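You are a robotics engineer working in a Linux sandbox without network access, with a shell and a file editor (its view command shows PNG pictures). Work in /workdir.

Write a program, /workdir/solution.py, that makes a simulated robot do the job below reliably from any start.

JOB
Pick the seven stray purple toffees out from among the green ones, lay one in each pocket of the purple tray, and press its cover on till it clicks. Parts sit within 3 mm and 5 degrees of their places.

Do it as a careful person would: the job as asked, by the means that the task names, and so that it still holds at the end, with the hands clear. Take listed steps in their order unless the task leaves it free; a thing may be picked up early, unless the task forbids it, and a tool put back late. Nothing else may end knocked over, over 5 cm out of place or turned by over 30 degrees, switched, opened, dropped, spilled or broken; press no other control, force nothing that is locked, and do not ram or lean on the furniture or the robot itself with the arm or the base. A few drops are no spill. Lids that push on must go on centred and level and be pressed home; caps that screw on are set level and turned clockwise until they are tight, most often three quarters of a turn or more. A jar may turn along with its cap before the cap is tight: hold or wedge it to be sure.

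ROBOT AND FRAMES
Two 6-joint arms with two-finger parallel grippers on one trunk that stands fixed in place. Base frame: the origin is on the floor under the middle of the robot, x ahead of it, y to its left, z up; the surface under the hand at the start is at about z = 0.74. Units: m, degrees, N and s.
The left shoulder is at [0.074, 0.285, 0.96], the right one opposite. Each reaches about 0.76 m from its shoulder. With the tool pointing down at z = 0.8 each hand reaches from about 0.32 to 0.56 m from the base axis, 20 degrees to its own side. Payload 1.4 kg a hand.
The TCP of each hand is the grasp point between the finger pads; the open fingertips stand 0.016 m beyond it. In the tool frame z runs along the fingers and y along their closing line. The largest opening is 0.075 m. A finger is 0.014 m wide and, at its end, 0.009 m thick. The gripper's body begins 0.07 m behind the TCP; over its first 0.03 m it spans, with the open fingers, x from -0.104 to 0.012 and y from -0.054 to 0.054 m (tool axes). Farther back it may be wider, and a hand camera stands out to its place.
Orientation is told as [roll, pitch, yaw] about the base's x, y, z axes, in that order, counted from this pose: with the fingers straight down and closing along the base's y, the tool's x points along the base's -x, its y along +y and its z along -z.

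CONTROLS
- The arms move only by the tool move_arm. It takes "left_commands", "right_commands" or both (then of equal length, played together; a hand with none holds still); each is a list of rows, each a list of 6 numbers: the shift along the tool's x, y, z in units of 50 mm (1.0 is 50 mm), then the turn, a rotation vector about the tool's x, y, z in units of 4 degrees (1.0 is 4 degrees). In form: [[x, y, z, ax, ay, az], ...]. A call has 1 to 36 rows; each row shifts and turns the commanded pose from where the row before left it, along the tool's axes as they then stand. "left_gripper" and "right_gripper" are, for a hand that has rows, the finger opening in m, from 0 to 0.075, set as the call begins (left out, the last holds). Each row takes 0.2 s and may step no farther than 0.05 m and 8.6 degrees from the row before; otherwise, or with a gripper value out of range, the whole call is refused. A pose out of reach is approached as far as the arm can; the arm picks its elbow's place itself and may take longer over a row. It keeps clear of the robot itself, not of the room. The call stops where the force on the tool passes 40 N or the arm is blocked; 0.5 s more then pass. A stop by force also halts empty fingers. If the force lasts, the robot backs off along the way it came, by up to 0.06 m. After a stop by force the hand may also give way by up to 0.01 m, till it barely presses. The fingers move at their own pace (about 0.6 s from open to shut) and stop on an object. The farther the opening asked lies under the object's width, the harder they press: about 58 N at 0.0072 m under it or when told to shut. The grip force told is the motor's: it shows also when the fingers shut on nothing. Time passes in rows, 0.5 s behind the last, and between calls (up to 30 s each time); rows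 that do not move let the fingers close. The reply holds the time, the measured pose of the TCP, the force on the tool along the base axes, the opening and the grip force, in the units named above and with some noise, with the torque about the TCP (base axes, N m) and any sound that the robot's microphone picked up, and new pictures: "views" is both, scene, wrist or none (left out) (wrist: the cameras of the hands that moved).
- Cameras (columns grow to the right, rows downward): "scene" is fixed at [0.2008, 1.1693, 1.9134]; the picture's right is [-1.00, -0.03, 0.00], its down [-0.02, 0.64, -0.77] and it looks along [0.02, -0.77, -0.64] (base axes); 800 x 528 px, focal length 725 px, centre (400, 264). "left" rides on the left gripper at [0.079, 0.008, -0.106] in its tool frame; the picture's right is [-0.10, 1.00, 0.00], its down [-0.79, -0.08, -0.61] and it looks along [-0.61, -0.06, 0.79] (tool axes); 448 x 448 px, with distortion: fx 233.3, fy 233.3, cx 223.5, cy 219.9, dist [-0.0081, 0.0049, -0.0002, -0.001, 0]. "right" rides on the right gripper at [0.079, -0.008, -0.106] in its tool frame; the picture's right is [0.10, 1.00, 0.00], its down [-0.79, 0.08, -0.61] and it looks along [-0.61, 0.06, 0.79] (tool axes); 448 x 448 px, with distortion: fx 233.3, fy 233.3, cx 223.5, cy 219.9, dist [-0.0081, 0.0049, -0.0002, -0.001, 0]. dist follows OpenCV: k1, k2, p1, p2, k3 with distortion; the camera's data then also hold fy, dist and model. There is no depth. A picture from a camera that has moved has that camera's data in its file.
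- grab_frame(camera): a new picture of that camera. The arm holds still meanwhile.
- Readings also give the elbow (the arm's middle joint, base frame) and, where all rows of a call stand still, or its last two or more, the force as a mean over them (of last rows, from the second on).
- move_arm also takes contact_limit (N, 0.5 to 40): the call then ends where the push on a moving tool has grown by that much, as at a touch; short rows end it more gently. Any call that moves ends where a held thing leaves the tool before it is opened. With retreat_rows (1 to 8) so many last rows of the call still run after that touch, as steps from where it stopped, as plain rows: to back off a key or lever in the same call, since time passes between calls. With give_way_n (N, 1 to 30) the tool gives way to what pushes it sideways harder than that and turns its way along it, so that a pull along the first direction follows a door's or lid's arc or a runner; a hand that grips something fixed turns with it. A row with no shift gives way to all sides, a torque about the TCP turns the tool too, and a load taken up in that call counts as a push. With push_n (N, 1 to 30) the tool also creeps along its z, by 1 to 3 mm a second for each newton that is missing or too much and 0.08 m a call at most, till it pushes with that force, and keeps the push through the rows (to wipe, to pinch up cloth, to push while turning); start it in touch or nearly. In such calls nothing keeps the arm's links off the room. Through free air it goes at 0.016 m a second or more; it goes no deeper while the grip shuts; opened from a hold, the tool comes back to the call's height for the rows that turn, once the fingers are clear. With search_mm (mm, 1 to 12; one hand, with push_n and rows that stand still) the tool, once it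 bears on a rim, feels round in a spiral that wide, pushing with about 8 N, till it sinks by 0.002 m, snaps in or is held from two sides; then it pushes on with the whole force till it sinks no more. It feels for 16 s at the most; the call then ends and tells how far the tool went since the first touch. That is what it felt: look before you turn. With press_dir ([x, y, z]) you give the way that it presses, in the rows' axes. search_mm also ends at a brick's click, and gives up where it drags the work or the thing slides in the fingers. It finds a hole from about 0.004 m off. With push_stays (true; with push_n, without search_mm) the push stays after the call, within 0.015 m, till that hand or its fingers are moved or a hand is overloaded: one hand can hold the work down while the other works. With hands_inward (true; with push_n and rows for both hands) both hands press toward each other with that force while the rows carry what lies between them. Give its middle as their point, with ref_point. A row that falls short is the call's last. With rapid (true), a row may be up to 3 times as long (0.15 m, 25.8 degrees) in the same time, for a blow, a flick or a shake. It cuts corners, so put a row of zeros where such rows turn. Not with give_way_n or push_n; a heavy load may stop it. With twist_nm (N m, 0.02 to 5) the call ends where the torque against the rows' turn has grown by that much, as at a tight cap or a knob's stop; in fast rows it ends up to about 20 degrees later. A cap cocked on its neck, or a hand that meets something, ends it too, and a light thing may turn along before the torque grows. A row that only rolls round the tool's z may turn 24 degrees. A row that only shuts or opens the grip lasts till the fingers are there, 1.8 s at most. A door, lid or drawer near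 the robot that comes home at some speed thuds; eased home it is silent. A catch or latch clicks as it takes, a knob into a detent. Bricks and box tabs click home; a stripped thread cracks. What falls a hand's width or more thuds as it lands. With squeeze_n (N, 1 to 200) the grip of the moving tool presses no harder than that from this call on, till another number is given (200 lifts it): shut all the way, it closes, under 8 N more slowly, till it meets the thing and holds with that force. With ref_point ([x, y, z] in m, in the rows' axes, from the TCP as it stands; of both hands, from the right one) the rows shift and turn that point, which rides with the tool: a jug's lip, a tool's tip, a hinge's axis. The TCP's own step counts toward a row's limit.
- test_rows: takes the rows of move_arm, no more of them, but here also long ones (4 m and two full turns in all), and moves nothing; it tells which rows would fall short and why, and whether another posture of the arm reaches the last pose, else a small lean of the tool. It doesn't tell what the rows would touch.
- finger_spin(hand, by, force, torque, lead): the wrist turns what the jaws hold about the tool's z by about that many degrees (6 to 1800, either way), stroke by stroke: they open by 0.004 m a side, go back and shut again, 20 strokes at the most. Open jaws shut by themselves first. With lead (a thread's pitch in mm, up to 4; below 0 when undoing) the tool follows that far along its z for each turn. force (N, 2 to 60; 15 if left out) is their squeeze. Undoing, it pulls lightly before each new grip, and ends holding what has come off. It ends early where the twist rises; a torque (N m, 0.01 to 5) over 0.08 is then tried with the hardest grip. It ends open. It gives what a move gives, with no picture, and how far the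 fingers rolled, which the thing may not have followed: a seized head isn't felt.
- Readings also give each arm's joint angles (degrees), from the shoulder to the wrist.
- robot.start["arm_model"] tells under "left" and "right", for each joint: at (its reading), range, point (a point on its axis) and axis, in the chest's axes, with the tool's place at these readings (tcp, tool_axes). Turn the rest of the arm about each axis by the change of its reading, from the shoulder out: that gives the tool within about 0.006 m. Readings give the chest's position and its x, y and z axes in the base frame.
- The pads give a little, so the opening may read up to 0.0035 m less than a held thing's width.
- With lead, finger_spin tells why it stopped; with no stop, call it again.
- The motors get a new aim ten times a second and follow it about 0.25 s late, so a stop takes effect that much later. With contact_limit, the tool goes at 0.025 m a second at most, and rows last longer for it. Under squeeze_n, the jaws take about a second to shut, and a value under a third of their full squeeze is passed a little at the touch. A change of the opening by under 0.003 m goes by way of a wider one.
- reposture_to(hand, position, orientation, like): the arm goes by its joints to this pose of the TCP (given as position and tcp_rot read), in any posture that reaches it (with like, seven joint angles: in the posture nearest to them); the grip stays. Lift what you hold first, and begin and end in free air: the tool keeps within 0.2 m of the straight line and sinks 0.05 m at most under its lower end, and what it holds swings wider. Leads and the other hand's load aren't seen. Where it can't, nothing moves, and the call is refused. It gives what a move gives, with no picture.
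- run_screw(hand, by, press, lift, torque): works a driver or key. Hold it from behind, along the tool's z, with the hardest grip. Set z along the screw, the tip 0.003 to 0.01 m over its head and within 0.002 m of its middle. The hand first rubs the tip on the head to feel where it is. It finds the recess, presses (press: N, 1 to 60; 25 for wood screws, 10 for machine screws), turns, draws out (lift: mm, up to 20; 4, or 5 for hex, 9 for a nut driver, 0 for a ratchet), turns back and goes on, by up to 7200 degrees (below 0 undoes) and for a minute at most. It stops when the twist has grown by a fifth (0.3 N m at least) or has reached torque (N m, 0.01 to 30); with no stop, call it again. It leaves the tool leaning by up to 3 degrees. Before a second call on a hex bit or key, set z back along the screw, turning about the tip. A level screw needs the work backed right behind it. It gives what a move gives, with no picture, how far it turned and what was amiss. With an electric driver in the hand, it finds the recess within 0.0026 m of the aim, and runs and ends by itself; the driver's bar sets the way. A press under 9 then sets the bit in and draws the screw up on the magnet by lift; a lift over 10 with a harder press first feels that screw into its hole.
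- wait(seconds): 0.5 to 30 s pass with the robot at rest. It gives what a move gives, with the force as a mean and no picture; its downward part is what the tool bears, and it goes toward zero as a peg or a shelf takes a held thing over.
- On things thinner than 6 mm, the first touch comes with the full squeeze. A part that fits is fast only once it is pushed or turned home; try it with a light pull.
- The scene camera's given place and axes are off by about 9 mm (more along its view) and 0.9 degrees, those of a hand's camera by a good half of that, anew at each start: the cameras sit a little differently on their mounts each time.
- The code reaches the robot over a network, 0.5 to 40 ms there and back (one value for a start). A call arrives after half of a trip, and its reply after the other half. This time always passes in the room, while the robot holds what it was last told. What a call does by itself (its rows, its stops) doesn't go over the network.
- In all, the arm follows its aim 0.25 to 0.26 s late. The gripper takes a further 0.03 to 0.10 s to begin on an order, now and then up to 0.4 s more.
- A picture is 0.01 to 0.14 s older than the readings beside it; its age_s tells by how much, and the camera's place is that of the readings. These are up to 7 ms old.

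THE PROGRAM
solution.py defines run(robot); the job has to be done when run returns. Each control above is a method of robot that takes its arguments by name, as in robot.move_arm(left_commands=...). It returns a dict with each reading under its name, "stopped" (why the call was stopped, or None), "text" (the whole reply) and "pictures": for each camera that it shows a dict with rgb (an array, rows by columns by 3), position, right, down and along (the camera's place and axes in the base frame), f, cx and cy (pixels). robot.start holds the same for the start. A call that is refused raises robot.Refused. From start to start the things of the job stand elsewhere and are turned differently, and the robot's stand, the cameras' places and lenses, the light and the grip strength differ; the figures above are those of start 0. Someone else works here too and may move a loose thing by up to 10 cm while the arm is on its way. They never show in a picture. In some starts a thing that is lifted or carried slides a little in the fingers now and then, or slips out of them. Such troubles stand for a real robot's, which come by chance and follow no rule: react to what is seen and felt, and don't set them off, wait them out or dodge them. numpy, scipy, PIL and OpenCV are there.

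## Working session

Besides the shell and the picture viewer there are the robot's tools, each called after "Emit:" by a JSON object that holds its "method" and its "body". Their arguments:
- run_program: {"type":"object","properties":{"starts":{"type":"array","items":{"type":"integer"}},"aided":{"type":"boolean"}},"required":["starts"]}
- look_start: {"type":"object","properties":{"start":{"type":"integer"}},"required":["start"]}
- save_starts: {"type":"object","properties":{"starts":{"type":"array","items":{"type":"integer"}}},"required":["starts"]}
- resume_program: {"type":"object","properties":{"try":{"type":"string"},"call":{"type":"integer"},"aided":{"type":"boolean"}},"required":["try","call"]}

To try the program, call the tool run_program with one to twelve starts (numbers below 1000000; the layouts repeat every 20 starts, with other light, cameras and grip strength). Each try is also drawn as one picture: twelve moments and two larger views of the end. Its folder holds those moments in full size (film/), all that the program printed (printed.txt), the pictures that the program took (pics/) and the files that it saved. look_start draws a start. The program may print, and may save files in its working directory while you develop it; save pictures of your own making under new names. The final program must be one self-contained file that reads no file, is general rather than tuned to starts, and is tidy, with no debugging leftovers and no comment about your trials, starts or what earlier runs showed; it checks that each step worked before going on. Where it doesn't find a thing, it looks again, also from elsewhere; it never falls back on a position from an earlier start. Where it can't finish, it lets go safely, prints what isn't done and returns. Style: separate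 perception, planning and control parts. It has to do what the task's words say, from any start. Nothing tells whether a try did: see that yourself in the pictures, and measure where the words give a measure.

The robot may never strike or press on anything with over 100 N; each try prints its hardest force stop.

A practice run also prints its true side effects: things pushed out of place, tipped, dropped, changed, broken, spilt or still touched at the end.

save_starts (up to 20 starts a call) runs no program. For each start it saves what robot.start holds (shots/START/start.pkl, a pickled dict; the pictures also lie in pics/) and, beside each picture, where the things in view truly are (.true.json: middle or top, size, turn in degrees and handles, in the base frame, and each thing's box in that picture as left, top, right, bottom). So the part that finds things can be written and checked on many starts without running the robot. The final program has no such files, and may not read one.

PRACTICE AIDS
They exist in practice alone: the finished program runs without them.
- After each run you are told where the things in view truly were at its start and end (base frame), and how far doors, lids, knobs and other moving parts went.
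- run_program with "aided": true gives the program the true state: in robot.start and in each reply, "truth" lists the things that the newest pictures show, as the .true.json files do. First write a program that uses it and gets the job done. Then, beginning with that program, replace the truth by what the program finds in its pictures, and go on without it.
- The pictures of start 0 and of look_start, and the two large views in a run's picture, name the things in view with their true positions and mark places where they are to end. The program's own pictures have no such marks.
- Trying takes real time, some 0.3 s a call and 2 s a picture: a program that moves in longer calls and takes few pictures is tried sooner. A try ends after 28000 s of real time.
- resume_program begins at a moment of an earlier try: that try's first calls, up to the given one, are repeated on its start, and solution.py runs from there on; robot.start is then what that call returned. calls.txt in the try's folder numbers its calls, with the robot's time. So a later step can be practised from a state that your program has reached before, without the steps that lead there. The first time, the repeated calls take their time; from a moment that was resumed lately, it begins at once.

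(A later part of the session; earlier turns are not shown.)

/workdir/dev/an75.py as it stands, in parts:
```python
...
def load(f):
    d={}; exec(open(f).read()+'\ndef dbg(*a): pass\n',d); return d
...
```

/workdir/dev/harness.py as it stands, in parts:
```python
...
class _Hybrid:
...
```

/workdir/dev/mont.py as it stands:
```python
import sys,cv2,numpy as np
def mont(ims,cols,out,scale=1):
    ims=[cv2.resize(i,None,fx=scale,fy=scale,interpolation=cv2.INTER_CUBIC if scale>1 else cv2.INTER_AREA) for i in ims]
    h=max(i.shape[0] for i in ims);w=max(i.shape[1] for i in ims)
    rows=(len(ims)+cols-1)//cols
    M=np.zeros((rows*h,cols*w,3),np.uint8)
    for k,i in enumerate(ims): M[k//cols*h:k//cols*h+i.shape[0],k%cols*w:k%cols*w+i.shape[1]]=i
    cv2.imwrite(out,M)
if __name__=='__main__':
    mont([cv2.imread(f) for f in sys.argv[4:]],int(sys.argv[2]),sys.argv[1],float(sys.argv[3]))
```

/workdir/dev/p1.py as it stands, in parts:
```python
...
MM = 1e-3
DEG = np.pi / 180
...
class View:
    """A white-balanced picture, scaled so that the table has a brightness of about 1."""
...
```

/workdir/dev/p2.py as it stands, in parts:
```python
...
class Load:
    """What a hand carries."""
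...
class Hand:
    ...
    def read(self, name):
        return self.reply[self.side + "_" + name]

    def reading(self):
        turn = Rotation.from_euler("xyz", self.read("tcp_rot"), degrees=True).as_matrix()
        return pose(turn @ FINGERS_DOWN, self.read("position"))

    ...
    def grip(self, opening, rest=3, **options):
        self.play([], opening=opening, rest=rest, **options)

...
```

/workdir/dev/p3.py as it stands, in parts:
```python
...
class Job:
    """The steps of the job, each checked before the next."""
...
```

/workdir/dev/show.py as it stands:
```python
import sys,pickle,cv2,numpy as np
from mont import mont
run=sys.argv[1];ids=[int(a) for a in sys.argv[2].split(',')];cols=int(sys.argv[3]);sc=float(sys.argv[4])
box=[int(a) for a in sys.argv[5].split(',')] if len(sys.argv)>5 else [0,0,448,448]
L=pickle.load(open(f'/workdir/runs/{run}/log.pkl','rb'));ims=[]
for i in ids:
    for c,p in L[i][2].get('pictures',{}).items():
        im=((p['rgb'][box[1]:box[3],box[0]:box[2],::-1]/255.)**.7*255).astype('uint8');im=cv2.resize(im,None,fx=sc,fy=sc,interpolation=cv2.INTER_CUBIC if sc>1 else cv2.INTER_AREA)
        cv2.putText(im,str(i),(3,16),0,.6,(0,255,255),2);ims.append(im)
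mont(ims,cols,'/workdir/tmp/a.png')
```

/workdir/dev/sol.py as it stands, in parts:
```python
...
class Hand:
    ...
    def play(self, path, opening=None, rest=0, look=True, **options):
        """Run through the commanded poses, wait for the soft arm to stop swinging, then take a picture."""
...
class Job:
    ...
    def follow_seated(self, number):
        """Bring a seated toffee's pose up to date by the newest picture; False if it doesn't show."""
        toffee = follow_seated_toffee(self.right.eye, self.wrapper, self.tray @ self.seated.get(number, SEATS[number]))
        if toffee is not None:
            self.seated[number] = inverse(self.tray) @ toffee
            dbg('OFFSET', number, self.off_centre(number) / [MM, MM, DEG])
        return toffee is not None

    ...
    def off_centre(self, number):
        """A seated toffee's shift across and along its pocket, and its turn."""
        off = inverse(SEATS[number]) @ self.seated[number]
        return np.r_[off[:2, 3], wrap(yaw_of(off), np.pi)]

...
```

View /workdir/tmp/a.png

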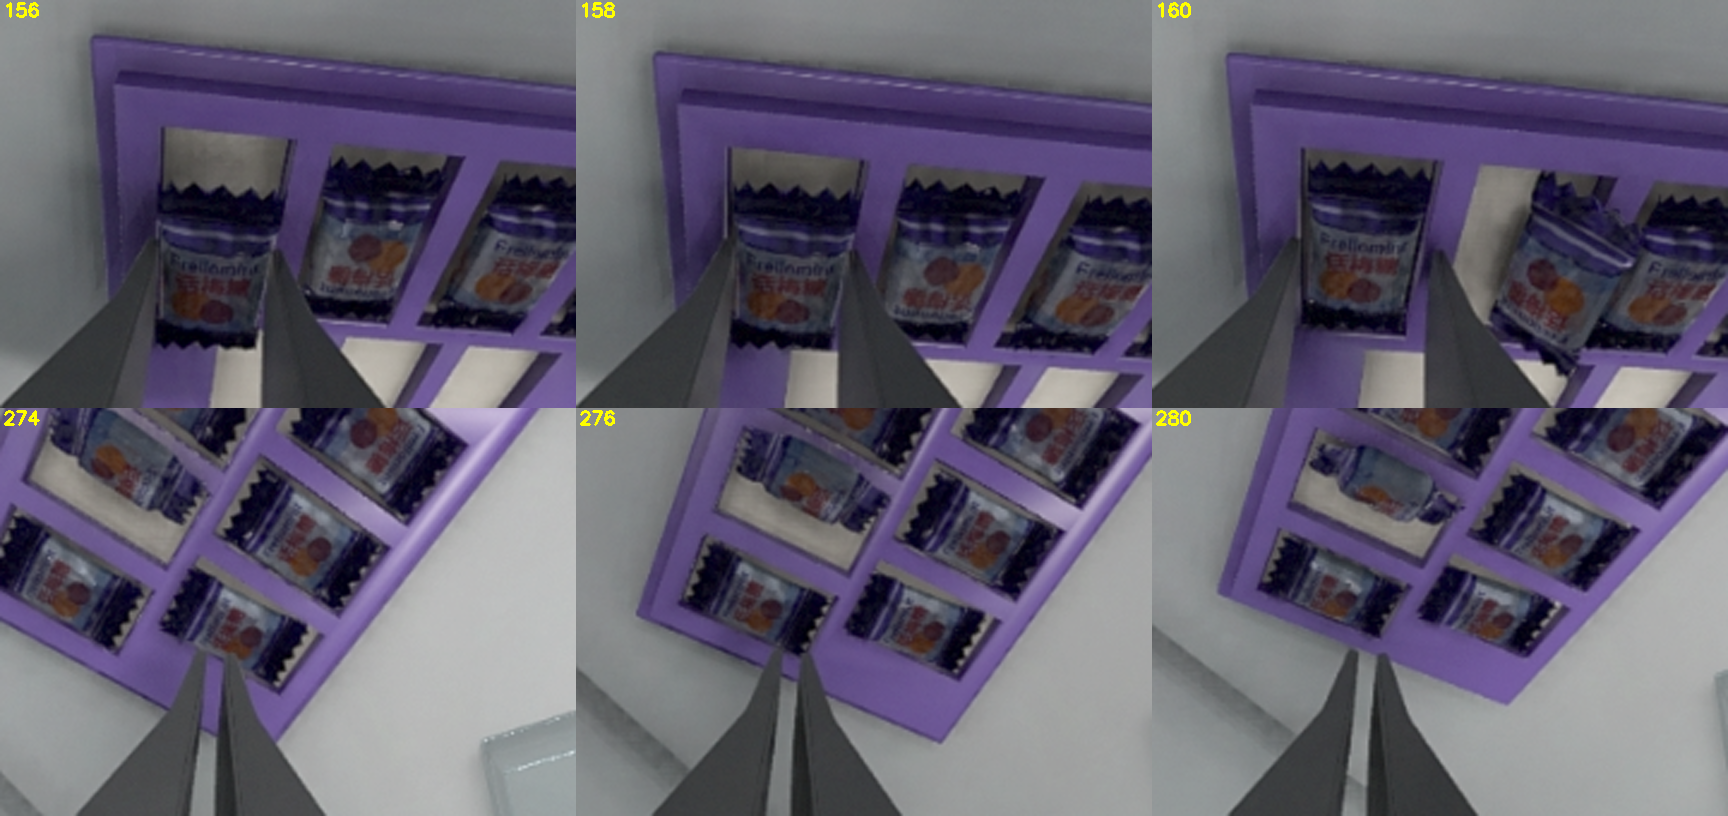

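```bash
cd /workdir; cat dev/harness.py; cat dev/mk.sh dev/final.sh; cat dev/resume.txt; ls dev/e[0-9]*.py; cat dev/e40.py; diff dev/p1.py dev/p1_v11.py | head -120
```

```text
import pickle as _pk, traceback as _tb
class _Spy:
    def __init__(s,r): s._r=r; s.start=r.start; s.Refused=r.Refused; s.log=[('start',{},r.start,'')]
    def __getattr__(s,n):
        f=getattr(s._r,n)
        def g(*a,**k):
            r=f(*a,**k); who='>'.join(x.name for x in _tb.extract_stack()[:-1] if x.filename==g.__code__.co_filename and x.name not in("run","play","send","straight","follow","fill_tray","close_tray","<lambda>","deliver"))
            s.log.append((n,k,r,who)); h='left' if 'left_commands' in k else 'right'
            if n!='test_rows' and h+'_position' in r and (k.get('views')=='wrist' or r['stopped'] or r.get('heard') or ('views' not in k and (not _looks() or any('reach' in a for a in r)))):
                _tr.append(f"{len(s.log)-1} {r['time']} {who} {h[0]} {r[h+'_position']} {r[h+'_tcp_rot']} F{r[h+'_force']} w{r[h+'_width']} g{r[h+'_grasp_force']} {r['stopped'] or ''} {[(a,v) for a,v in r.items() if 'reach' in a or 'sound' in a or 'hear' in a] or ''}")
            return r
        return g
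def _looks():
    import sys
    f=sys._getframe()
    while f is not None:
        if f.f_code.co_name=='play': return f.f_locals['look']
        f=f.f_back
_tr=[]
def dbg(*a): _tr.append('   # '+' '.join(str(np.round(x,2)) if isinstance(x,(np.ndarray,float)) else str(x) for x in a))
_run=run
class _Hybrid:
    def __init__(s,r,run,n): s._r=r; s.Refused=r.Refused; s.L=_pk.load(open(f'/workdir/runs/{run}/log.pkl','rb')); s.start=s.L[0][2]; s.i=0; s.n=int(n)
    def move_arm(s,**k):
        s.i+=1
        if s.i>s.n: return s._r.move_arm(**k)
        o=s.L[s.i][1]
        assert set(o)==set(k) and all(np.shape(k[a])==np.shape(o[a]) and (a=='views' or np.allclose(k[a],o[a],atol=1e-3)) for a in k),('replay differs',s.i)
        return s.L[s.i][2]
def run(robot):
    if robot.start['time']>0.01: robot=_Hybrid(robot,*open('/workdir/dev/resume.txt').read().split())
    spy=_Spy(robot); np.set_printoptions(suppress=True,linewidth=200)
    try: _run(spy)
    finally:
        _pk.dump(spy.log,open('log.pkl','wb')); open('trace.txt','w').write('\n'.join(_tr)+'\n')
_maps=[]
def dbg_map(s,blue,taken):
    import os
    if os.path.exists('calls.txt') or 'runs' in os.getcwd():
        _maps.append(0); im=np.dstack([np.clip(np.nan_to_num(blue)*200,0,255)]*3).astype('uint8'); im[...,2]=np.maximum(im[...,2],taken*140); cv2.imwrite(f'map{len(_maps):02d}.png',im)
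#!/bin/bash
cd /workdir; cat dev/p1.py dev/p2.py ${1:-dev/p3.py} dev/harness.py > solution.py; cp solution.py dev/sol.py; python3 -m py_compile solution.py
#!/bin/bash
cd /workdir; cat dev/p1.py dev/p2.py dev/p3.py | grep -vE '^\s*dbg(_map)?\(' > solution.py; python3 -m py_compile solution.py
030_start77 595
dev/e1.py
dev/e10.py
dev/e11.py
dev/e12.py
dev/e13.py
dev/e14.py
dev/e15.py
dev/e2.py
dev/e3.py
dev/e30.py
dev/e31.py
dev/e4.py
dev/e40.py
dev/e5.py
dev/e6.py
dev/e7.py
dev/e8.py
dev/e9.py


# ------------------------------------------------------------------- the job

def within(x, y, z, turn):
    """A test for steer: the tool is no farther off than this along and about its own axes."""
    return lambda off: (np.abs(off[:3, 3]) < (x, y, z)).all() and np.linalg.norm(rotvec(off[:3, :3])) < turn


def check(condition, what):
    if not condition:
        raise Setback(what)


def need(found, what):
    check(found is not None, what)
    return found


class Job:
    """The steps of the job, each checked before the next."""

    LEFT_ENTRY = tool_pose((0.32, 0.15, 0.95), -30 * DEG, 10 * DEG)
    PARKED = {"left": tool_pose((0.28, 0.40, 0.98), 0), "right": tool_pose((0.32, -0.38, 0.95), 0)}
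    TRAY_LOOKOUTS = [(0.28, -0.33), (0.3, -0.15), (0.43, -0.33), (0.3, -0.5), (0.43, -0.5)]

    def __init__(self, robot):
        self.left, self.right = Hand(robot, "left"), Hand(robot, "right")
        self.active = self.left
        self.tray = None
        self.empty = set()      # the numbers of the pockets that were seen to be empty
        self.seated = {}        # the poses of the toffees in the pockets, in the tray's frame, by their numbers
        self.wrapper = Wrapper()
        self.bins = {}          # the bin's pose as each hand saw it last
        self.tray_drawn, self.bin_drawn = 0.0, False
        self.loose = []         # the other purple toffees; their poses, like the next ones, are in the bin's frame
        self.tried = []         # a toffee's pose for each turn that it has had
        self.failed = []        # the poses of the tool in which grips failed

    # The hands

    def work_with(self, hand):
        """Get the other hand out of the way and this one ready."""
        if hand is not self.active:
            if self.active is self.left and self.left.pose()[2, 3] < 0.93:
                self.left.swing(self.LEFT_ENTRY, look=False)
            self.active.swing(self.PARKED[self.active.side], look=False)
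            self.active = hand
            if hand is self.left:
                hand.swing(self.LEFT_ENTRY, look=False)
        if not hand.eye.calibrated:
            self.calibrate(hand)
        return hand

    def calibrate(self, hand):
        """Find the fingertips against the bare table until two pictures agree."""
        inwards = 1 if hand is self.right else -1
        mounts = []
        for y, yaw, lean in ((0.2, 0, 20), (0.25, 10, 25), (0.15, 20, 20), (0.3, -15, 15), (0.1, 25, 25), (0.2, 35, 30),
                             (0.35, 0, 10), (0.3, -30, 20)):
            hand.swing(tool_pose((0.44, -inwards * y, 0.94), inwards * yaw * DEG, lean * DEG), opening=FULL_OPENING)
            mount = find_fingertips(hand.eye.view, hand.eye.mount, hand.read("width"))
            dbg('mount', None if mount is None else mount[:3, 3] / MM)
            if mount is None:
                continue
            for earlier in mounts:
                if np.linalg.norm(gap(earlier, mount)[:3]) < 1.2 * MM:
                    hand.eye.mount, hand.eye.calibrated = moved(earlier, gap(earlier, mount) / 2), True
                    return
            mounts.append(mount)
        raise Setback(f"the {hand.side} fingertips don't show clearly")

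    def check_hold(self, hand):
        """Make sure that the load is still there, and note how it sits in the fingers now."""
        check(hand.holds(), "the load slipped out")
        if hand.past_plate(hand.pose()) > -5 * MM:
            load, guess = hand.load, hand.pose() @ inverse(hand.load.tool)
            if load.first_print is None:
                thing = follow_held_cover(hand.eye, guess)
            else:
                thing = follow_held_toffee(hand.eye, guess, load.first_print)
            load.tool = inverse(need(thing, "the load has shifted")) @ hand.pose()

    def release(self, hand):
        hand.grip(hand.read("width") + 6.5 * MM, look=False)
        hand.load = None
        hand.rise(LIFT, look=False)

    def set_down(self, hand, tool):
        """Lower the load from above this pose of the tool until it lies, and let go."""
        hand.go(shifted(tool, z=20 * MM), look=False)
        hand.nudge(gap(hand.pose(), shifted(tool, z=-1 * MM)), step=0.008, look=False)
        self.release(hand)

    def recover(self):
        """Put back what is held, and get the hand up out of the way."""
        hand = self.active
        if hand.holds() and hand.load is not None:
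            taken_at = hand.as_believed(hand.load.taken_at)
            if apart(hand.pose(), taken_at) > 12 * MM:
                hand.rise(max(taken_at[2, 3] + LIFT - hand.pose()[2, 3], 0), look=False)
                hand.swing(shifted(taken_at, z=COVER_LIFT if hand.load.first_print is None else LIFT), look=False)
            self.set_down(hand, taken_at)
        elif hand.holds():
            self.release(hand)
        hand.load = None
        if hand.pose()[2, 3] < 0.82:
            hand.rise(0.835 - hand.pose()[2, 3], look=False)

    # Looking

    def look_at(self, hand, target, distance, **options):
        """Take a picture of the target; False if there is no pose for it."""
        tool = viewpoint(self.work_with(hand), np.asarray(target), distance, **options)
        if tool is not None:
            hand.swing(tool, opening=None if hand.load else 4 * MM)
        return tool is not None

    def lookouts(self, near):
        """Spots all over the table, nearest first. They end at the tray, since a wall may stand close to its right."""
        spots = product((0.27, 0.42), self.tray[1, 3] + np.array([0, 0.15, 0.3, 0.45]))
        return sorted(spots, key=lambda spot: np.linalg.norm(spot - near))

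    def locate_tray(self):
        spots = self.TRAY_LOOKOUTS if self.tray is None else [self.tray[:2, 3]] + self.lookouts(self.tray[:2, 3])[:3]
        for x, y in spots:
            if self.look_at(self.right, (x, y, TABLE_Z), 0.3, leans=(-15, -5, 5, 15, 25)):
                tray = find_tray(self.right.eye, (x, y), 0.2)
                if tray is not None:
                    self.tray = tray
                    return
        raise Setback("the tray is not to be seen")

    def follow_tray(self):
        """Bring the tray's pose up to date by the newest picture, which may be a close one."""
        self.tray = need(follow_tray(self.right.eye, self.tray, close=True), "the tray has moved")

    def follow_seated(self, number):
        """Bring a seated toffee's pose up to date by the newest picture; False if it doesn't show."""
        toffee = follow_seated_toffee(self.right.eye, self.wrapper, self.tray @ self.seated.get(number, SEATS[number]))
        if toffee is not None:
            self.seated[number] = inverse(self.tray) @ toffee
            dbg('OFFSET', number, self.off_centre(number) / [MM, MM, DEG])
        return toffee is not None

    def judge_pocket(self, number):
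        """Note what the newest picture shows in the pocket; False if that is unclear."""
        if is_bare(self.right.eye, self.tray @ SEATS[number]):
            self.empty.add(number)
            self.seated.pop(number, None)
            return True
        self.empty.discard(number)
        return self.follow_seated(number)

    def is_seated(self, toffee):
        return any(coincide(self.right.eye.seen_at_height(toffee, other[2, 3]), other, 12 * MM, 20 * DEG)
                   for other in (self.tray @ seated for seated in self.seated.values()))

    def inspect_tray(self):
        """Look into every pocket, from elsewhere too if one is unclear. Returns the toffees loose on the tray."""
        if self.tray is None:
            self.locate_tray()
        unclear = list(range(len(SEATS)))
        for attempt, leans in enumerate(((-15, -10, -5, 0, 10), (-20, -15, -5, 5), (-5, 5, 15), (10, 20, 0))):
            target = self.tray @ SEATS[unclear[attempt % len(unclear)]] if len(unclear) < len(SEATS) else self.tray
            check(self.look_at(self.right, target[:3, 3], 0.245, leans=leans, rise=0.4), "the tray is out of reach")
            tray = follow_tray(self.right.eye, self.tray)
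            if tray is None:
                self.locate_tray()
                continue
            self.tray = tray
            unclear = [number for number in unclear if not self.judge_pocket(number)]
            dbg('POCKETS', sorted(self.empty), sorted(self.seated), unclear)
            if not unclear:
                break
        self.seated = {number: toffee for number, toffee in self.seated.items() if number not in unclear}
        found = find_toffees(self.right.eye, self.wrapper, self.tray[:3, 3], 0.13, TABLE_Z + DECK_H + 4 * MM)
        return [toffee for toffee in found if not self.is_seated(toffee)]

    def pockets(self):
        """The empty pockets as (cost, pose). Those nearest the plate come first, since fewer grips suit them."""
        poses = sorted((self.tray @ SEATS[number] for number in self.empty), key=lambda pocket: pocket[0, 3])
        return [(80 * (pocket[0, 3] - poses[0][0, 3]), pocket) for pocket in poses]

    def note_toffees(self, found):
        for toffee in found:
            toffee = inverse(self.bins[self.right]) @ toffee
            self.loose = [other for other in self.loose if apart(other, toffee) > 25 * MM] + [toffee]

    def locate_bin(self):
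        """Search for the bin, beginning where it was last seen or else beside the tray."""
        likely = self.bins.get(self.right, shifted(self.tray, 0.06, 0.32))[:2, 3]
        for x, y in [likely - (0, 0.04)] + self.lookouts(likely):
            if self.look_at(self.right, (x, y, LYING_Z), 0.3, rise=0.25):
                guess = flat_pose(x, y + 0.04, TABLE_Z, -90 * DEG)
                found = find_bin(self.right.eye, guess, 0.15, 40 * DEG, three_walls_show)
                if found is not None:
                    self.bins[self.right] = found
                    return
        raise Setback("the bin is not to be seen")

    def bin_for(self, hand):
        return self.bins.get(hand, self.bins[self.right])

    def follow_bin(self, hand, reach=50 * MM):
        """Bring the bin's pose up to date by the hand's newest picture; False if too little of it shows."""
        found = find_bin(hand.eye, self.bin_for(hand), reach, 8 * DEG)
        if found is not None:
            self.bins[hand] = found
        return found is not None

    def survey(self, on_tray):
        """Look into the bin, then farther round, until as many loose toffees are known as there are pockets to fill."""
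        def look_over(centre, reach):
            self.note_toffees(toffee for toffee in find_toffees(self.right.eye, self.wrapper, centre, reach)
                              if beyond(self.tray, TRAY_HALF, toffee[:3, 3]) > 0)

        self.locate_bin()
        self.loose = []
        self.note_toffees(on_tray)
        middle = self.bins[self.right][:3, 3]
        in_bin = [transform(self.bins[self.right], (x, y, 0))[:2] for x, y in ((-0.07, 0), (0.08, 0.04), (0.08, -0.05))]
        between = (middle[:2] + self.tray[:2, 3]) / 2
        look_over(middle, 0.25)
        for x, y in in_bin + self.lookouts(between):
            if len(self.loose) + len(self.seated) >= len(SEATS):
                break
            if self.look_at(self.right, (x, y, LYING_Z), 0.28, rise=0.33):
                look_over(np.array([x, y]), 0.22)
        check(self.loose, "no more purple toffees are to be seen")

    def examine(self, hand, toffee):
        """A close look at a loose toffee and the room round it."""
        check(self.look_at(hand, (self.bin_for(hand) @ toffee)[:3, 3], 0.2, rise=0.36), "a toffee is out of reach")
        if beyond(np.eye(4), BIN_HALF, toffee[:3, 3]) < 0.06:
            self.follow_bin(hand)
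        toffee = self.bin_for(hand) @ toffee
        found = find_toffees(hand.eye, self.wrapper, toffee[:3, 3], 45 * MM, toffee[2, 3])
        check(found, "a toffee is gone")
        toffee = flattened(min(found, key=lambda other: apart(other, toffee)))
        self.wrapper.learn(hand.eye, toffee)
        return Surroundings(hand.eye, self.bin_for(hand), self.tray, toffee[:3, 3], 0.11, toffee)

    def plan(self, hand, toffee, places, most, **options):
< truncated lines 310-619 >
...    hold[2, 3] = pinch[2, 3] + height
            return self.tray @ seat @ hold

        dbg('CENTRE', number, np.arcsin(-pinch[2, 0]) / DEG, pinch[:3, 3] / MM)
        hand.swing(shifted(self.tray @ self.seated[number] @ pinch, z=45 * MM), opening=PINCH_OPENING)
        hand.go(astride(14 * MM), step=0.015)
        hand.steer(partial(astride, 8 * MM), within(3 * MM, 1 * MM, 2 * MM, 2 * DEG), tries=5)
        for height in np.array([0, -1.5, -3]) * MM:
            hand.steer(partial(astride, height), within(3 * MM, 1.5 * MM, 0.8 * MM, 2 * DEG), tries=5)
            hand.grip(25 * MM, rest=6, squeeze_n=3)
            firm = hand.read("width") > FIRM_PINCH
            dbg('PINCH', height / MM, hand.read("width") / MM)
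            if firm:
                hand.steer(partial(centred, height), within(0.7 * MM, 0.9 * MM, 3 * MM, 2 * DEG), tries=6)
            hand.grip(PINCH_OPENING, rest=4)
            if firm:
                break
        toffee()
        hand.rise(LIFT, look=False)

    def centre_toffees(self):
        """Centre the toffees round by round, each time with another pinch and a little less strictly."""
        for turn, shift in enumerate(np.array([1.8, 2, 2.2, 2.4, 2.5, 2.6, 2.6, 2.6]) * MM):
            self.fill_tray()
            askew = self.askew(shift, 3.5 * DEG)
            if not askew:
                return
            for number in askew:
                pinches = plan_pinches(self.right, self.tray @ self.seated[number])[:3]
                if pinches:
                    self.centre_toffee(number, pinches[turn % len(pinches)])
        self.fill_tray()

    # The cover

    def search_cover(self):
        """Look for the cover beyond the tray, then on the tray, then farther round."""
        tray_x, tray_y = self.tray[:2, 3]
        for x, y in ((0.52, tray_y), (tray_x, tray_y), (0.4, tray_y), (0.52, tray_y + 0.17), (0.6, tray_y),
                     (0.35, tray_y + 0.25)):
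            if self.look_at(self.right, (x, y, TABLE_Z + HANDLE_H), 0.24, rise=0.33):
                cover = find_cover(self.right.eye, (x, y), 0.2)
                if cover is not None:
                    return flattened(cover)
        return None

    def locate_cover(self):
        return need(self.search_cover(), "the cover is not to be seen")

    def grip_cover(self, cover, grip):
        hand = self.right

        def above(height):
            """With the fingers down at the handle, too little of the cover may show to follow it."""
            nonlocal cover
            found = follow_cover(hand.eye, cover)
            check(found is not None or height == 0, "the cover has moved")
            cover = cover if found is None else found
            return shifted(flattened(cover) @ grip.tool, z=height)

        hand.swing(shifted(cover @ grip.tool, z=38 * MM), opening=grip.opening)
        check(hand.steer(lambda: above(27 * MM), within(4 * MM, 3 * MM, 5 * MM, 2.5 * DEG)), "the hand won't settle")
        hand.nudge(gap(hand.pose(), flattened(cover) @ grip.tool), step=0.01)
        hand.steer(lambda: above(0), within(2 * MM, 2 * MM, 2 * MM, 1.5 * DEG), tries=4)
        hand.grip(0, rest=6, squeeze_n=45)
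        check(hand.holds(), "the grip missed the handle")
        above(0)
        hand.load = Load(inverse(cover) @ hand.pose(), hand.reading())

    def bring_cover_nearer(self, cover):
        hand = self.right
        move = need(plan_cover_relay(hand, cover, self.tray, self.bins[hand]), "the cover is out of reach")
        dbg('cover relay', gap(cover, move.place) / ([MM] * 3 + [DEG] * 3), move.grip.opening, np.arcsin(-move.grip.tool[2, 0]) / DEG)
        self.grip_cover(cover, move.grip)
        tool = move.place @ inverse(cover) @ hand.pose()
        hand.rise(10 * MM, look=False)
        check(hand.holds(), "the load slipped out")
        self.set_down(hand, tool)

    def take_cover(self):
        """Grip the cover across its handle and lift it, after bringing it nearer if need be."""
        for _ in range(4):
            cover = self.locate_cover()
            grip = min(closing_grips(self.right, cover, self.tray), key=lambda grip: grip.cost, default=None)
            if grip is not None:
                self.grip_cover(cover, grip)
                self.right.rise(COVER_LIFT)
                return self.check_hold(self.right)
            self.bring_cover_nearer(cover)
        raise Setback("the cover is out of reach")

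    def press_cover_on(self):
        """Line the cover up over the tray, and push it down in small steps until it clicks."""
        hand, homes = self.right, [(0, shifted(self.tray, z=COVER_HOME_H))]
        home = need(best_place(hand, hand.load.tool, homes, 30 * MM), "the tray is out of reach")
        place = inverse(self.tray) @ home

        def lined_up(height, tolerance, _):
            off = self.misfit(place, COVER_RIM)
            return np.abs(off[:, :2]).max() < tolerance and np.abs(off[:, 2] - height).max() < 3 * MM

        hand.swing(shifted(home @ hand.load.tool, z=55 * MM))
        hand.go(self.aim_at_tray(place, 26 * MM))
        for height, tolerance in np.array([(16, 1.2), (11, 1.2), (11, 1.6)]) * MM:
            hand.steer(partial(self.aim_at_tray, place, height), partial(lined_up, height, tolerance), tries=4)
        hand.sounds.clear()
        hand.nudge(gap(hand.pose(), shifted(self.tray @ place @ hand.load.tool, z=2 * MM)), step=0.004)
        pushes = 0
        while not any("snap" in sound or "click" in sound for sound in hand.sounds):
            check(pushes < 9, "the cover didn't click")
            self.aim_at_tray(place, 0)
            dbg('off', self.misfit(place, COVER_RIM).ravel() / MM)
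            highest = self.misfit(place, COVER_RIM)[:, 2].max()
            check(pushes < 2 or highest < 7 * MM, "the cover has caught on the tray's edge")
            hand.nudge((0, 0, -4 * MM, 0, 0, 0))
            pushes += 1
        hand.nudge((0, 0, -4 * MM, 0, 0, 0), look=False)
        hand.rise(-1 * MM, look=False)
        self.release(hand)

    def sees_cover_on(self):
        """Look at the tray, from elsewhere too if the cover doesn't show on it at once."""
        self.look_at(self.right, self.tray[:3, 3], 0.27, leans=(-10, 0, 10))
        tray = follow_tray(self.right.eye, self.tray)
        if cover_sits_on(self.right.eye, self.tray if tray is None else tray):
            return True
        with suppress(Setback):
            self.locate_tray()
        return cover_sits_on(self.right.eye, self.tray)

    def close_tray(self):
        self.take_cover()
        self.deliver(self.press_cover_on)
        if not self.sees_cover_on():
            cover = self.search_cover()
            check(cover is None or apart(cover, self.tray) < 20 * MM, "the cover has come off")
            print("The cover has clicked, but no picture shows clearly that it still sits on the tray.")

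    # The whole job

    def persist(self, step, tries):
        """Do the step, and after a setback begin it anew, so many times while no further pocket gets filled.

        A fit that breaks down on a poor picture counts as a setback too.
        """
        left, most_seated = tries, len(self.seated)
        while left > 0:
            try:
                step()
                return True
            except (Setback, ValueError) as setback:
                print("Trying again:", setback)
                with suppress(Setback):
                    self.recover()
            left = tries if len(self.seated) > most_seated else left - 1
            most_seated = max(most_seated, len(self.seated))
        return False

    def run(self):
        full = (self.persist(self.fill_tray, 10)
                and (self.persist(self.centre_toffees, 3) or self.persist(self.fill_tray, 4)))
        if not full:
            print("Not done:", len(SEATS) - len(self.seated), "pockets lack a toffee, and the cover is off.")
        elif not self.persist(self.close_tray, 6):
            print("Not done: the cover is not pressed on.")
        elif self.askew(3 * MM, 5 * DEG):
            print("Not done: the cover is on, but", len(self.askew(3 * MM, 5 * DEG)), "toffees may lie off centre.")
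        else:
            print("Done.")


def run(robot):
    Job(robot).run()


def _stress(self):
    self.persist(self.fill_tray,3); self.persist(self.centre_toffees,3)
    dbg('CENTRED',[self.off_centre(n)/[MM,MM,DEG] for n in range(7)])
    for turn in range(2):
        for number,(x,y) in ((3,(0,-4)),(2,(1.5,-4)),(0,(-1,4)),(3,(0,0)),(2,(0,0)),(0,(0,0))):
            keep=SEATS[number]; SEATS[number]=shifted(keep,x*MM,y*MM)
            before=self.off_centre(number)/[MM,MM,DEG]
            try:
                p=[t for t in plan_pinches(self.right,self.tray@self.seated[number]) if np.arcsin(-t[2,0])<-24*DEG]
                self.centre_toffee(number,p[turn%len(p)])
            except Setback as e:
                dbg('SETBACK',e); self.recover()
            dbg('RESULT',number,np.arcsin(-p[turn%len(p)][2,0])/DEG,before,self.off_centre(number)/[MM,MM,DEG])
            SEATS[number]=keep
            if number==0: self.inspect_tray()
    self.persist(self.centre_toffees,3)
    dbg('CENTRED',[self.off_centre(n)/[MM,MM,DEG] for n in range(7)])
Job.run=_stress
299,300c299,301
< def tray_outline(eye):
<     """Where the tray ends as seen from eye: at its foot, at its flange or at its deck."""
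---
> def match_tray(view, frame, radius):
>     """The tray's border, then its pockets; which edge shows depends on where the camera is."""
>     eye = inverse(frame)[:3, 3]
305,320c306,307
<     return with_z(TRAY_BORDER + away * np.where(deck_hides, deck - flange, 0)[:, None],
<                   np.where(side_shows, 0, np.where(deck_hides, DECK_H, FLANGE_H)))
< 
< 
< def plastic_edges(view, frame, points, out, radius):
<     """Where the tray's plastic ends against something light."""
<     pixels, normals, rise = view.edges(view.green, frame, points, with_z(out), radius)
<     inside, outside = pixels - 2.5 * normals, pixels + 2.5 * normals
<     good = ((rise > 0.1) & (sample(view.purple, inside) > 0.2) & (sample(view.purple, outside) < 0.15)
<             & (sample(view.green, outside) > 0.4))
<     return points, pixels, normals, good
< 
< 
< def match_tray(view, frame, radius):
<     """The tray's border, then the white liners of its pockets, whose edges the rims may hide."""
<     eye = inverse(frame)[:3, 3]
---
>     border = with_z(TRAY_BORDER + away * np.where(deck_hides, deck - flange, 0)[:, None],
>                     np.where(side_shows, 0, np.where(deck_hides, DECK_H, FLANGE_H)))
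325,335c312,317
<     return Matches(plastic_edges(view, frame, tray_outline(eye), TRAY_BORDER_OUT, radius),
<                    plastic_edges(view, frame, rim, -out, radius))
< 
< 
< def match_full_tray(view, frame, radius):
<     """The tray's border, then the rims of its filled pockets, which also show through the cover."""
<     rim = with_z(TRAY_RIMS, DECK_H)
<     pixels, normals, rise = view.edges(view.blue - view.green, frame, rim, with_z(TRAY_RIMS_OUT), radius)
<     deck, pocket = sample(view.purple, pixels + 2 * normals), sample(view.purple, pixels - 2 * normals)
<     return Matches(plastic_edges(view, frame, tray_outline(inverse(frame)[:3, 3]), TRAY_BORDER_OUT, radius),
<                    (rim, pixels, normals, (rise > 0.05) & (deck > 0.2) & (pocket < 0.6 * deck)))
---
>     points = np.vstack([border, rim])
>     pixels, normals, rise = view.edges(view.green, frame, points, with_z(np.vstack([away, -out])), radius)
>     inside, outside = pixels - 2.5 * normals, pixels + 2.5 * normals
>     good = ((rise > 0.1) & (sample(view.purple, inside) > 0.2) & (sample(view.purple, outside) < 0.15)
>             & (sample(view.green, outside) > 0.4))
>     return Matches((points, pixels, normals, good))
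399c381
< def shell_edges(view, frame, image, least, radius):
---
> def shell_edges(view, frame, radius):
401c383
<     pixels, normals, rise = view.edges(image, frame, points, out, radius, along)
---
>     pixels, normals, rise = view.edges(view.red, frame, points, out, radius, along)
403c385
<     good = (rise > least) & (sample(view.green, inside) > 0.45) & (sample(view.purple, inside) < 0.15)
---
>     good = (rise > 0.03) & (sample(view.green, inside) > 0.45) & (sample(view.purple, inside) < 0.15)
412,419c394
<     """The handle, then the shell by its shade, which shows against any background."""
<     return Matches(handle_edges(view, frame, radius), shell_edges(view, frame, view.red, 0.03, radius))
< 
< 
< def match_cover_tint(view, frame, radius):
<     """The handle, then the shell by its tint, which is fainter than its shade but takes in its bright rim."""
<     warmth = view.soft[..., 0] - view.soft[..., 1]
<     return Matches(handle_edges(view, frame, radius), shell_edges(view, frame, warmth, 0.015, radius))
---
>     return Matches(handle_edges(view, frame, radius), shell_edges(view, frame, radius))
425c400
<     zoom, reach, found = 8, 42, []
---
>     zoom, found = 8, []
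427c402
<         patch = cv2.resize(view.green[row - reach:row + 55, column - reach:column + reach], None,
---
>         patch = cv2.resize(view.green[row - 35:row + 55, column - 35:column + 35], None,
435c410
<         if np.ptp(point) > 9 * zoom or abs(point.mean() / zoom - reach) > reach - 4:
---
>         if np.ptp(point) > 9 * zoom:
437c412
<         found.append(np.array([column, row]) - reach - 0.5 + np.array([point.mean() + 0.5, rows.min()]) / zoom)
---
>         found.append((column - 35.5 + (point.mean() + 0.5) / zoom, row - 35.5 + rows.min() / zoom))
443c418
<     plausible = np.abs(errors(x)).max() < 2 and np.abs(x[:3]).max() < 35 * MM and np.abs(x[3:]).max() < 2.5 * DEG
---
>     plausible = np.abs(x[:3]).max() < 16 * MM and np.abs(x[3:]).max() < 2 * DEG
587c562
< def find_tray(eye, match, centre, reach):
---
> def find_tray(eye, centre, reach):
591c566
<         return follow_tray(eye, match, guess)
---
>         return follow_tray(eye, guess)
595c570
< def follow_tray(eye, match, tray, close=False):
---
> def follow_tray(eye, tray, close=False):
600c575
<         tray = max(guesses, key=lambda guess: eye.hits(match, guess, 3).sum())
---
>         tray = max(guesses, key=lambda guess: eye.hits(match_tray, guess, 3).sum())
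602,603c577,578
<         return eye.level([(match, tray)], part_of_tray_shows, eye.doubt())
<     return eye.level([(match, tray)], whole_tray_shows, max(eye.doubt(), 1))
---
>         return eye.level([(match_tray, tray)], part_of_tray_shows, eye.doubt())
>     return eye.level([(match_tray, tray)], whole_tray_shows, max(eye.doubt(), 1))
778,779c753,754
< def fit_cover(eye, guess, match=match_cover):
<     return eye.fit(match, guess, mm_deg(8, 8, 5, 2, 2, 5), WIDE)
---
> def fit_cover(eye, guess):
>     return eye.fit(match_cover, guess, mm_deg(8, 8, 5, 2, 2, 5), WIDE)
820c795
<     return handle_shows and fit_cover(eye, home, match_cover_tint).hits.mean() > 0.42
---
```

```bash
cd /workdir; ls runs/035_start127; ls -la runs/035_start127/*.py 2>/dev/null; cat dev/an75.py; cat dev/an62.py; cat dev/ed.py
```

```text
calls.txt
film
film.png
log.pkl
map01.png
map02.png
map03.png
map04.png
map05.png
map06.png
map07.png
pics
printed.txt
solution.py
trace.txt
-rw-r--r-- 1 agent agent 110502 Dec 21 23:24 runs/035_start127/solution.py
import glob,sys,pickle,numpy as np
def load(f):
    d={}; exec(open(f).read()+'\ndef dbg(*a): pass\n',d); return d
old,new=load('/workdir/dev/p1_v11.py'),load('/workdir/dev/p1.py'); globals().update(new)
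np.set_printoptions(suppress=True,precision=1,linewidth=200)
X=[];N=[]
for d in sorted(glob.glob('/workdir/runs/0[23]*_start*/log.pkl')):
    if d.split('/')[3][:3] not in ('021','023','028','033','034','035'): continue
    L=pickle.load(open(d,'rb'))
    for side in ('right','left'):
        rd=lambda r: pose(Rotation.from_euler('xyz',r[side+'_tcp_rot'],degrees=True).as_matrix()@FINGERS_DOWN,r[side+'_position'])
        mount=inverse(rd(L[0][2]))@View(L[0][2]['pictures'][side]).pose
        pics=[l for k,l in enumerate(L[:-1]) if 'calibrate' in l[3] and side in (l[2].get('pictures') or {}) and not L[k+1][2].get('pictures')][:8]
        if not pics: continue
        R=[[m['find_fingertips'](m['View'](l[2]['pictures'][side]),mount,l[2][side+'_width']) for l in pics] for m in (old,new)]
        ref=R[0][-1] if R[0][-1] is not None else R[1][-1]
        f=lambda ms: ' '.join('-' if m is None else f"{np.linalg.norm(gap(ref,m)[:3])/MM:.1f}" for m in ms)
        X.append(gap(mount,ref)[:3]/MM); N.append(len(pics))
        if [m is None for m in R[0]]!=[m is None for m in R[1]] or len(pics)>4 or any(m is not None and np.linalg.norm(gap(ref,m)[:3])>1*MM for m in R[1]): print(d.split('/')[3],side,'old',f(R[0]),'new',f(R[1]))
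print(len(X),np.mean(X,0),np.std(X,0),np.abs(X).max(0),np.bincount(N))
import sys,pickle,types,numpy as np,cv2
sys.path.insert(0,'/workdir/dev')
from mont import mont
src=open('/workdir/dev/p1.py').read()+'\ndef dbg(*a): pass\ndef dbg_map(*a): pass\n'
exec(src)
np.set_printoptions(suppress=True,precision=1,linewidth=200)
def eye_of(s):
    e=Eye(s['mount']); e.error=s['error'].copy(); e.take(s['pic'],s['reading'],s['bearing']); e.levelled_at=s['reading']; return e
def overlay(e,things,sc=2.4):
    im=((np.clip(e.view.rgb/1.25,0,1)[...,::-1])**.8*255).astype('uint8'); im=cv2.resize(im,None,fx=sc,fy=sc,interpolation=cv2.INTER_CUBIC)
    for match,frame in things:
        seen=inverse(e.camera())@frame
        mm=match(e.view,seen,3.2); h=mm.hits(e.view,seen,1.2)
        pts=ALL[match](e.view,seen)
        for p,ok in zip(e.view.project(transform(seen,pts)),h):
            cv2.circle(im,tuple(int(v) for v in np.round((p+.5)*sc-.5)),1,(0,200,0) if ok else (0,0,255),-1)
    return im
def _pts(match):
    def f(view,seen):
        keep=[]
        orig=Matches.__init__
        def init(self,*parts): keep.append(np.concatenate([p[0] for p in parts])); orig(self,*parts)
        Matches.__init__=init; match(view,seen,3); Matches.__init__=orig
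        return keep[0]
    return f
ALL={match_cover:_pts(match_cover),match_tray:_pts(match_tray)}
if __name__=='__main__':
    S=pickle.load(open(f'/workdir/tmp/cov_{sys.argv[1]}.pkl','rb')); s=S[int(sys.argv[2])]
    e=eye_of(s); cover=s['pose']@inverse(s['tool'])
    mont([overlay(e,[(match_cover,cover),(match_tray,s['tray'])])],1,'/workdir/tmp/a.png')
class Ed:
    def __init__(s,f): s.f='/workdir/dev/'+f; s.s=open(s.f).read()
    def rep(s,a,b,all=False):
        assert a in s.s,a
        s.s=s.s.replace(a,b) if all else s.s.replace(a,b,1)
    def between(s,a,b,new):
        i=s.s.index(a);j=s.s.index(b,i) if b else len(s.s)
        s.s=s.s[:i]+new+s.s[j:]
    def before(s,a,new): s.rep(a,new+a)
    def save(s): open(s.f,'w').write(s.s)
```

```bash
cd /workdir; cat > dev/snap.py <<'E'
# snap.py RUN N [N..]: the job's state after call N, by replaying with the run's own code
import sys,pickle,numpy as np
run=sys.argv[1]; ns=[int(a) for a in sys.argv[2:]]
g={'__name__':'x'}; exec(compile(open(f'/workdir/runs/{run}/solution.py').read(),'sol','exec'),g)
L=pickle.load(open(f'/workdir/runs/{run}/log.pkl','rb'))
class Stop(BaseException): pass
class R:
    start=L[0][2]; Refused=KeyError; i=0
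    def move_arm(s,**k):
        if s.i in ns:
            d={k:getattr(job,k) for k in 'tray empty seated tray_drawn bin_drawn loose tried failed'.split()}
            d.update(sum=job.wrapper.sum,bins={h.side:b for h,b in job.bins.items()},active=job.active.side,start=L[0][2])
            for h in (job.left,job.right):
                pic=next((l[2]['pictures'][h.side] for l in L[s.i::-1] if h.side in (l[2].get('pictures') or {})),None)
                d[h.side]=dict(command=h.command,reply=h.reply,load=h.load and vars(h.load),pic=pic,eye={k:v for k,v in vars(h.eye).items() if k!='view'})
            pickle.dump(d,open(f'/workdir/tmp/snap_{run}_{s.i}.pkl','wb'))
            if s.i==max(ns): raise Stop
        s.i+=1; return L[s.i][2]
job=g['Job'](R())
try: job.run()
except Stop: pass
E
cat > dev/restore.py <<'E'

def restore(robot,name):
    import pickle
    d=pickle.load(open(f'/workdir/tmp/snap_{name}.pkl','rb')); robot.start=d['start']
    job=Job(robot)
    for k in 'tray empty seated tray_drawn bin_drawn loose tried failed'.split(): setattr(job,k,d[k])
    job.wrapper.sum=d['sum']; job.bins={getattr(job,s):b for s,b in d['bins'].items()}; job.active=getattr(job,d['active'])
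    for s in ('left','right'):
        h,e=getattr(job,s),d[s]; h.command,h.reply=e['command'],e['reply']; h.load=e['load'] and Load(**e['load'])
        vars(h.eye).update(e['eye']); h.eye.view=View(e['pic'])
    return job
E
cat > dev/mkx.sh <<'E'
#!/bin/bash
# mkx.sh exp.py : current code + restore + an experiment that defines run(robot)
cd /workdir; cat dev/p1.py dev/p2.py dev/p3.py dev/restore.py $1 <(grep -v "_Hybrid(robot" dev/harness.py) > solution.py; python3 -m py_compile solution.py
E
chmod +x dev/mkx.sh; time python3 dev/snap.py 035_start127 158 274 280; ls -la tmp/snap*
cat > dev/e50.py <<'E'

def run(robot):
    job=restore(robot,'035_start127_158'); h=job.right
    w=h.read('width')
    for step in (3.2,6.4,9.6):
        h.grip(w+step*MM)
        print(step,h.read('width'),h.reading()[:3,3])
E
dev/mkx.sh dev/e50.py
```

```text
-rw-r--r-- 1 agent agent 3163382 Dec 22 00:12 tmp/snap_035_start127_158.pkl
-rw-r--r-- 1 agent agent 3124187 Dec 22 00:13 tmp/snap_035_start127_274.pkl
-rw-r--r-- 1 agent agent 3124023 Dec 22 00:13 tmp/snap_035_start127_280.pkl
real	1m52.652s
user	1m46.877s
sys	0m2.789s
```

Emit:
{"method": "resume_program", "body": {"try": "035_start127", "call": 158}}

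```text
start 127: the program ran to its end; ended at 231 s after 6 calls; force stops 0; side effects: st tray is still touched; picture: runs/036_start127/film.png
truly, at the start (base frame, m): tasting tray middle [0.335, -0.53, 0.747], turned -64.0 degrees; purple toffee middle [0.24, -0.134, 0.752], turned 172.0 degrees; purple toffee middle [0.235, -0.281, 0.752], turned 168.0 degrees; purple toffee middle [0.334, -0.094, 0.752], turned -11.0 degrees; purple toffee middle [0.319, -0.193, 0.752], turned 134.0 degrees; purple toffee middle [0.322, -0.331, 0.752], turned -83.0 degrees; purple toffee middle [0.401, -0.139, 0.752], turned 9.0 degrees; purple toffee middle [0.417, -0.252, 0.752], turned -177.0 degrees; tray cover middle [0.602, -0.401, 0.765], turned -100.0 degrees; stand post middle [0.343, 0.055, 0.795], turned -90.0 degrees; green toffee middle [0.408, -0.349, 0.752], turned -94.0 degrees; green toffee middle [0.413, -0.309, 0.752], turned 98.0 degrees; green toffee middle [0.326, -0.278, 0.752], turned -87.0 degrees; green toffee middle [0.242, -0.344, 0.752], turned 99.0 degrees; green toffee middle [0.255, -0.079, 0.752], turned -89.0 degrees; stand post middle [0.343, 0.125, 0.795], turned -90.0 degrees
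truly, at the end (base frame, m): tasting tray middle [0.335, -0.53, 0.747], turned -64.0 degrees; purple toffee middle [0.29, -0.521, 0.757], turned 116.0 degrees; purple toffee middle [0.274, -0.484, 0.754], turned 116.0 degrees; purple toffee middle [0.334, -0.094, 0.752], turned -11.0 degrees; purple toffee middle [0.334, -0.604, 0.754], turned 116.0 degrees; purple toffee middle [0.311, -0.56, 0.758], turned -75.0 degrees; purple toffee middle [0.401, -0.139, 0.752], turned 9.0 degrees; purple toffee middle [0.417, -0.252, 0.752], turned -177.0 degrees; tray cover middle [0.602, -0.401, 0.765], turned -100.0 degrees; stand shelf middle [0.243, 0.315, 0.749], turned -90.0 degrees; stand base middle [0.368, 0.315, 0.753], turned -90.0 degrees; green toffee middle [0.408, -0.349, 0.752], turned -94.0 degrees; green toffee middle [0.242, -0.344, 0.752], turned 99.0 degrees; green toffee middle [0.413, -0.309, 0.752], turned 98.0 degrees; green toffee middle [0.326, -0.278, 0.752], turned -87.0 degrees; stand post middle [0.343, 0.125, 0.795], turned -90.0 degrees
3.2 0.0346 [ 0.3277 -0.6126  0.7736]
6.4 0.0367 [ 0.3276 -0.6131  0.7736]
9.6 0.0398 [ 0.3273 -0.6127  0.7736]
```

```bash
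cd /workdir/dev; cat ../runs/036_start127/trace.txt; python3 show.py 036_start127 2,4,6 3 2.4 130,90,370,260
```

```text
2 227.2 grip r [0.3277, -0.6126, 0.7736] [-0.8, -6.3, 23.6] F[-0.6, 0.1, 1.3] w0.0346 g0.1  
4 229.1 grip r [0.3276, -0.6131, 0.7736] [-0.9, -6.4, 23.6] F[0.0, 1.1, 0.6] w0.0367 g0.2  
6 231.0 grip r [0.3273, -0.6127, 0.7736] [-0.8, -6.3, 23.6] F[-0.7, 0.4, 1.1] w0.0398 g0.1  
```

View /workdir/tmp/a.png

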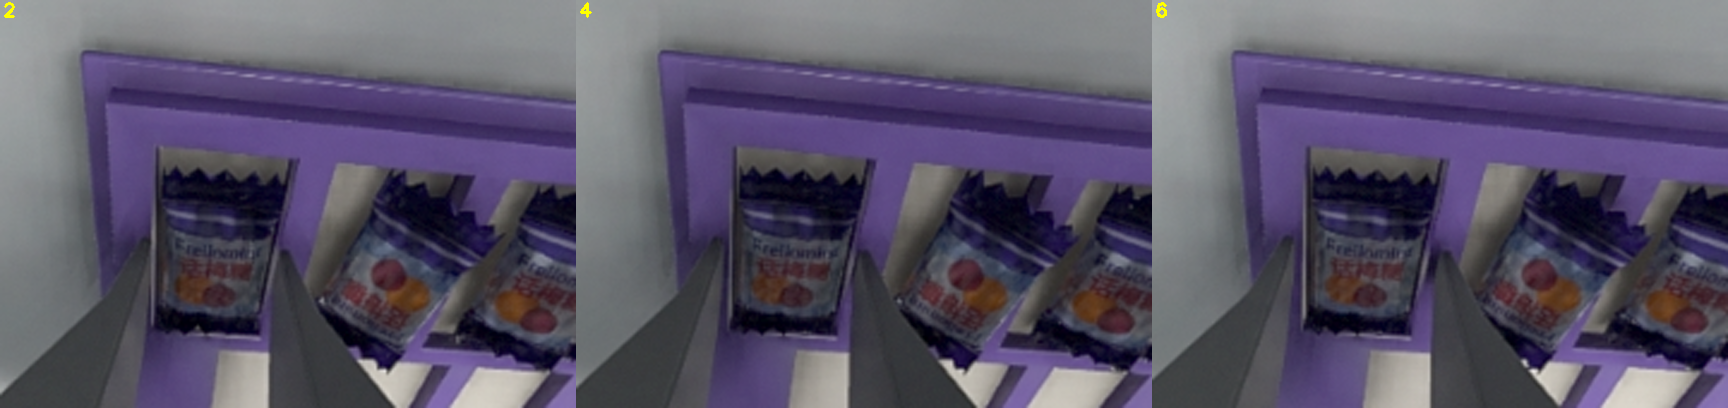

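```bash
cd /workdir; cat > dev/e50.py <<'E'

def run(robot):
    job=restore(robot,'035_start127_158'); h=job.right
    w=h.read('width')
    h.play([],rest=3); print('still',h.read('width'),h.read('grasp_force'),job.follow_seated(2) and job.off_centre(2)/[MM,MM,DEG])
    h.grip(0,squeeze_n=3); print('soft',h.read('width'),h.read('grasp_force'),job.follow_seated(2) and job.off_centre(2)/[MM,MM,DEG])
    r=robot.move_arm(right_commands=[[0,0,-0.002,0,0,0]],right_gripper=w+6*MM,views='wrist'); print(r['time'],r['right_width'])
    h.play([],rest=3); print('open',h.reply['time'],h.read('width'),h.read('grasp_force'),job.follow_seated(2) and job.off_centre(2)/[MM,MM,DEG])
E
dev/mkx.sh dev/e50.py; python3 - <<'E'
import pickle,numpy as np,glob
L=pickle.load(open('/workdir/runs/035_start127/log.pkl','rb'))
for i in (146,147,148,158,159,160): print(i,{k:(v if 'commands' not in k else len(v)) for k,v in L[i][1].items()},L[i][2]['time'],L[i][2]['right_width'],L[i][2]['right_grasp_force'])
print(L[159][2]['text'])
E
```

```text
146 {'right_commands': 6, 'squeeze_n': 20, 'right_gripper': 0.0} 208.7 0.0304 18.4
147 {'right_commands': 1, 'views': 'wrist'} 209.4 0.0304 18.3
148 {'right_commands': 4} 211.0 0.0304 18.1
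158 {'right_commands': 1, 'views': 'wrist'} 225.5 0.0304 17.5
159 {'right_commands': 3, 'right_gripper': 0.0364} 226.7 0.0363 0.0
160 {'right_commands': 1, 'views': 'wrist'} 227.4 0.0363 0.1
time: 226.7
left_position: [0.2785, 0.3992, 0.9822]
left_tcp_rot: [0.5, 0.2, 0.2]
left_force: [0.0, 0.0, 0.0]
left_mean force: [-0.14, 0.1, -0.22]
left_ft_torque: [0.02, 0.03, 0.01]
left_width: 0.0751
left_grasp_force: 0.0
left_joint angles: [-20.4, 1.8, 0.0, 102.3, 75.9, 90.6, -20.2]
left_elbow: [0.0888, 0.311, 1.2248]
right_position: [0.3259, -0.6118, 0.7738]
right_tcp_rot: [-0.5, -6.6, 23.7]
right_force: [-0.5, 0.4, 1.4]
right_mean force: [-1.19, 1.92, 0.63]
right_ft_torque: [0.01, 0.01, -0.04]
right_width: 0.0363
right_grasp_force: 0.0
right_joint angles: [-46.2, 42.9, 0.0, 93.3, 41.1, 84.0, -69.7]
right_elbow: [0.1987, -0.4419, 1.1517]
right joints allow a turn about the tool's z of: [190.0, -40.0]
chest position: [-0.0001, -0.0002, 0.9601]
chest axes: [[1.0, 0.0, 0.0], [0.0, 1.0, 0.0], [0.0, 0.0, 1.0]]
```

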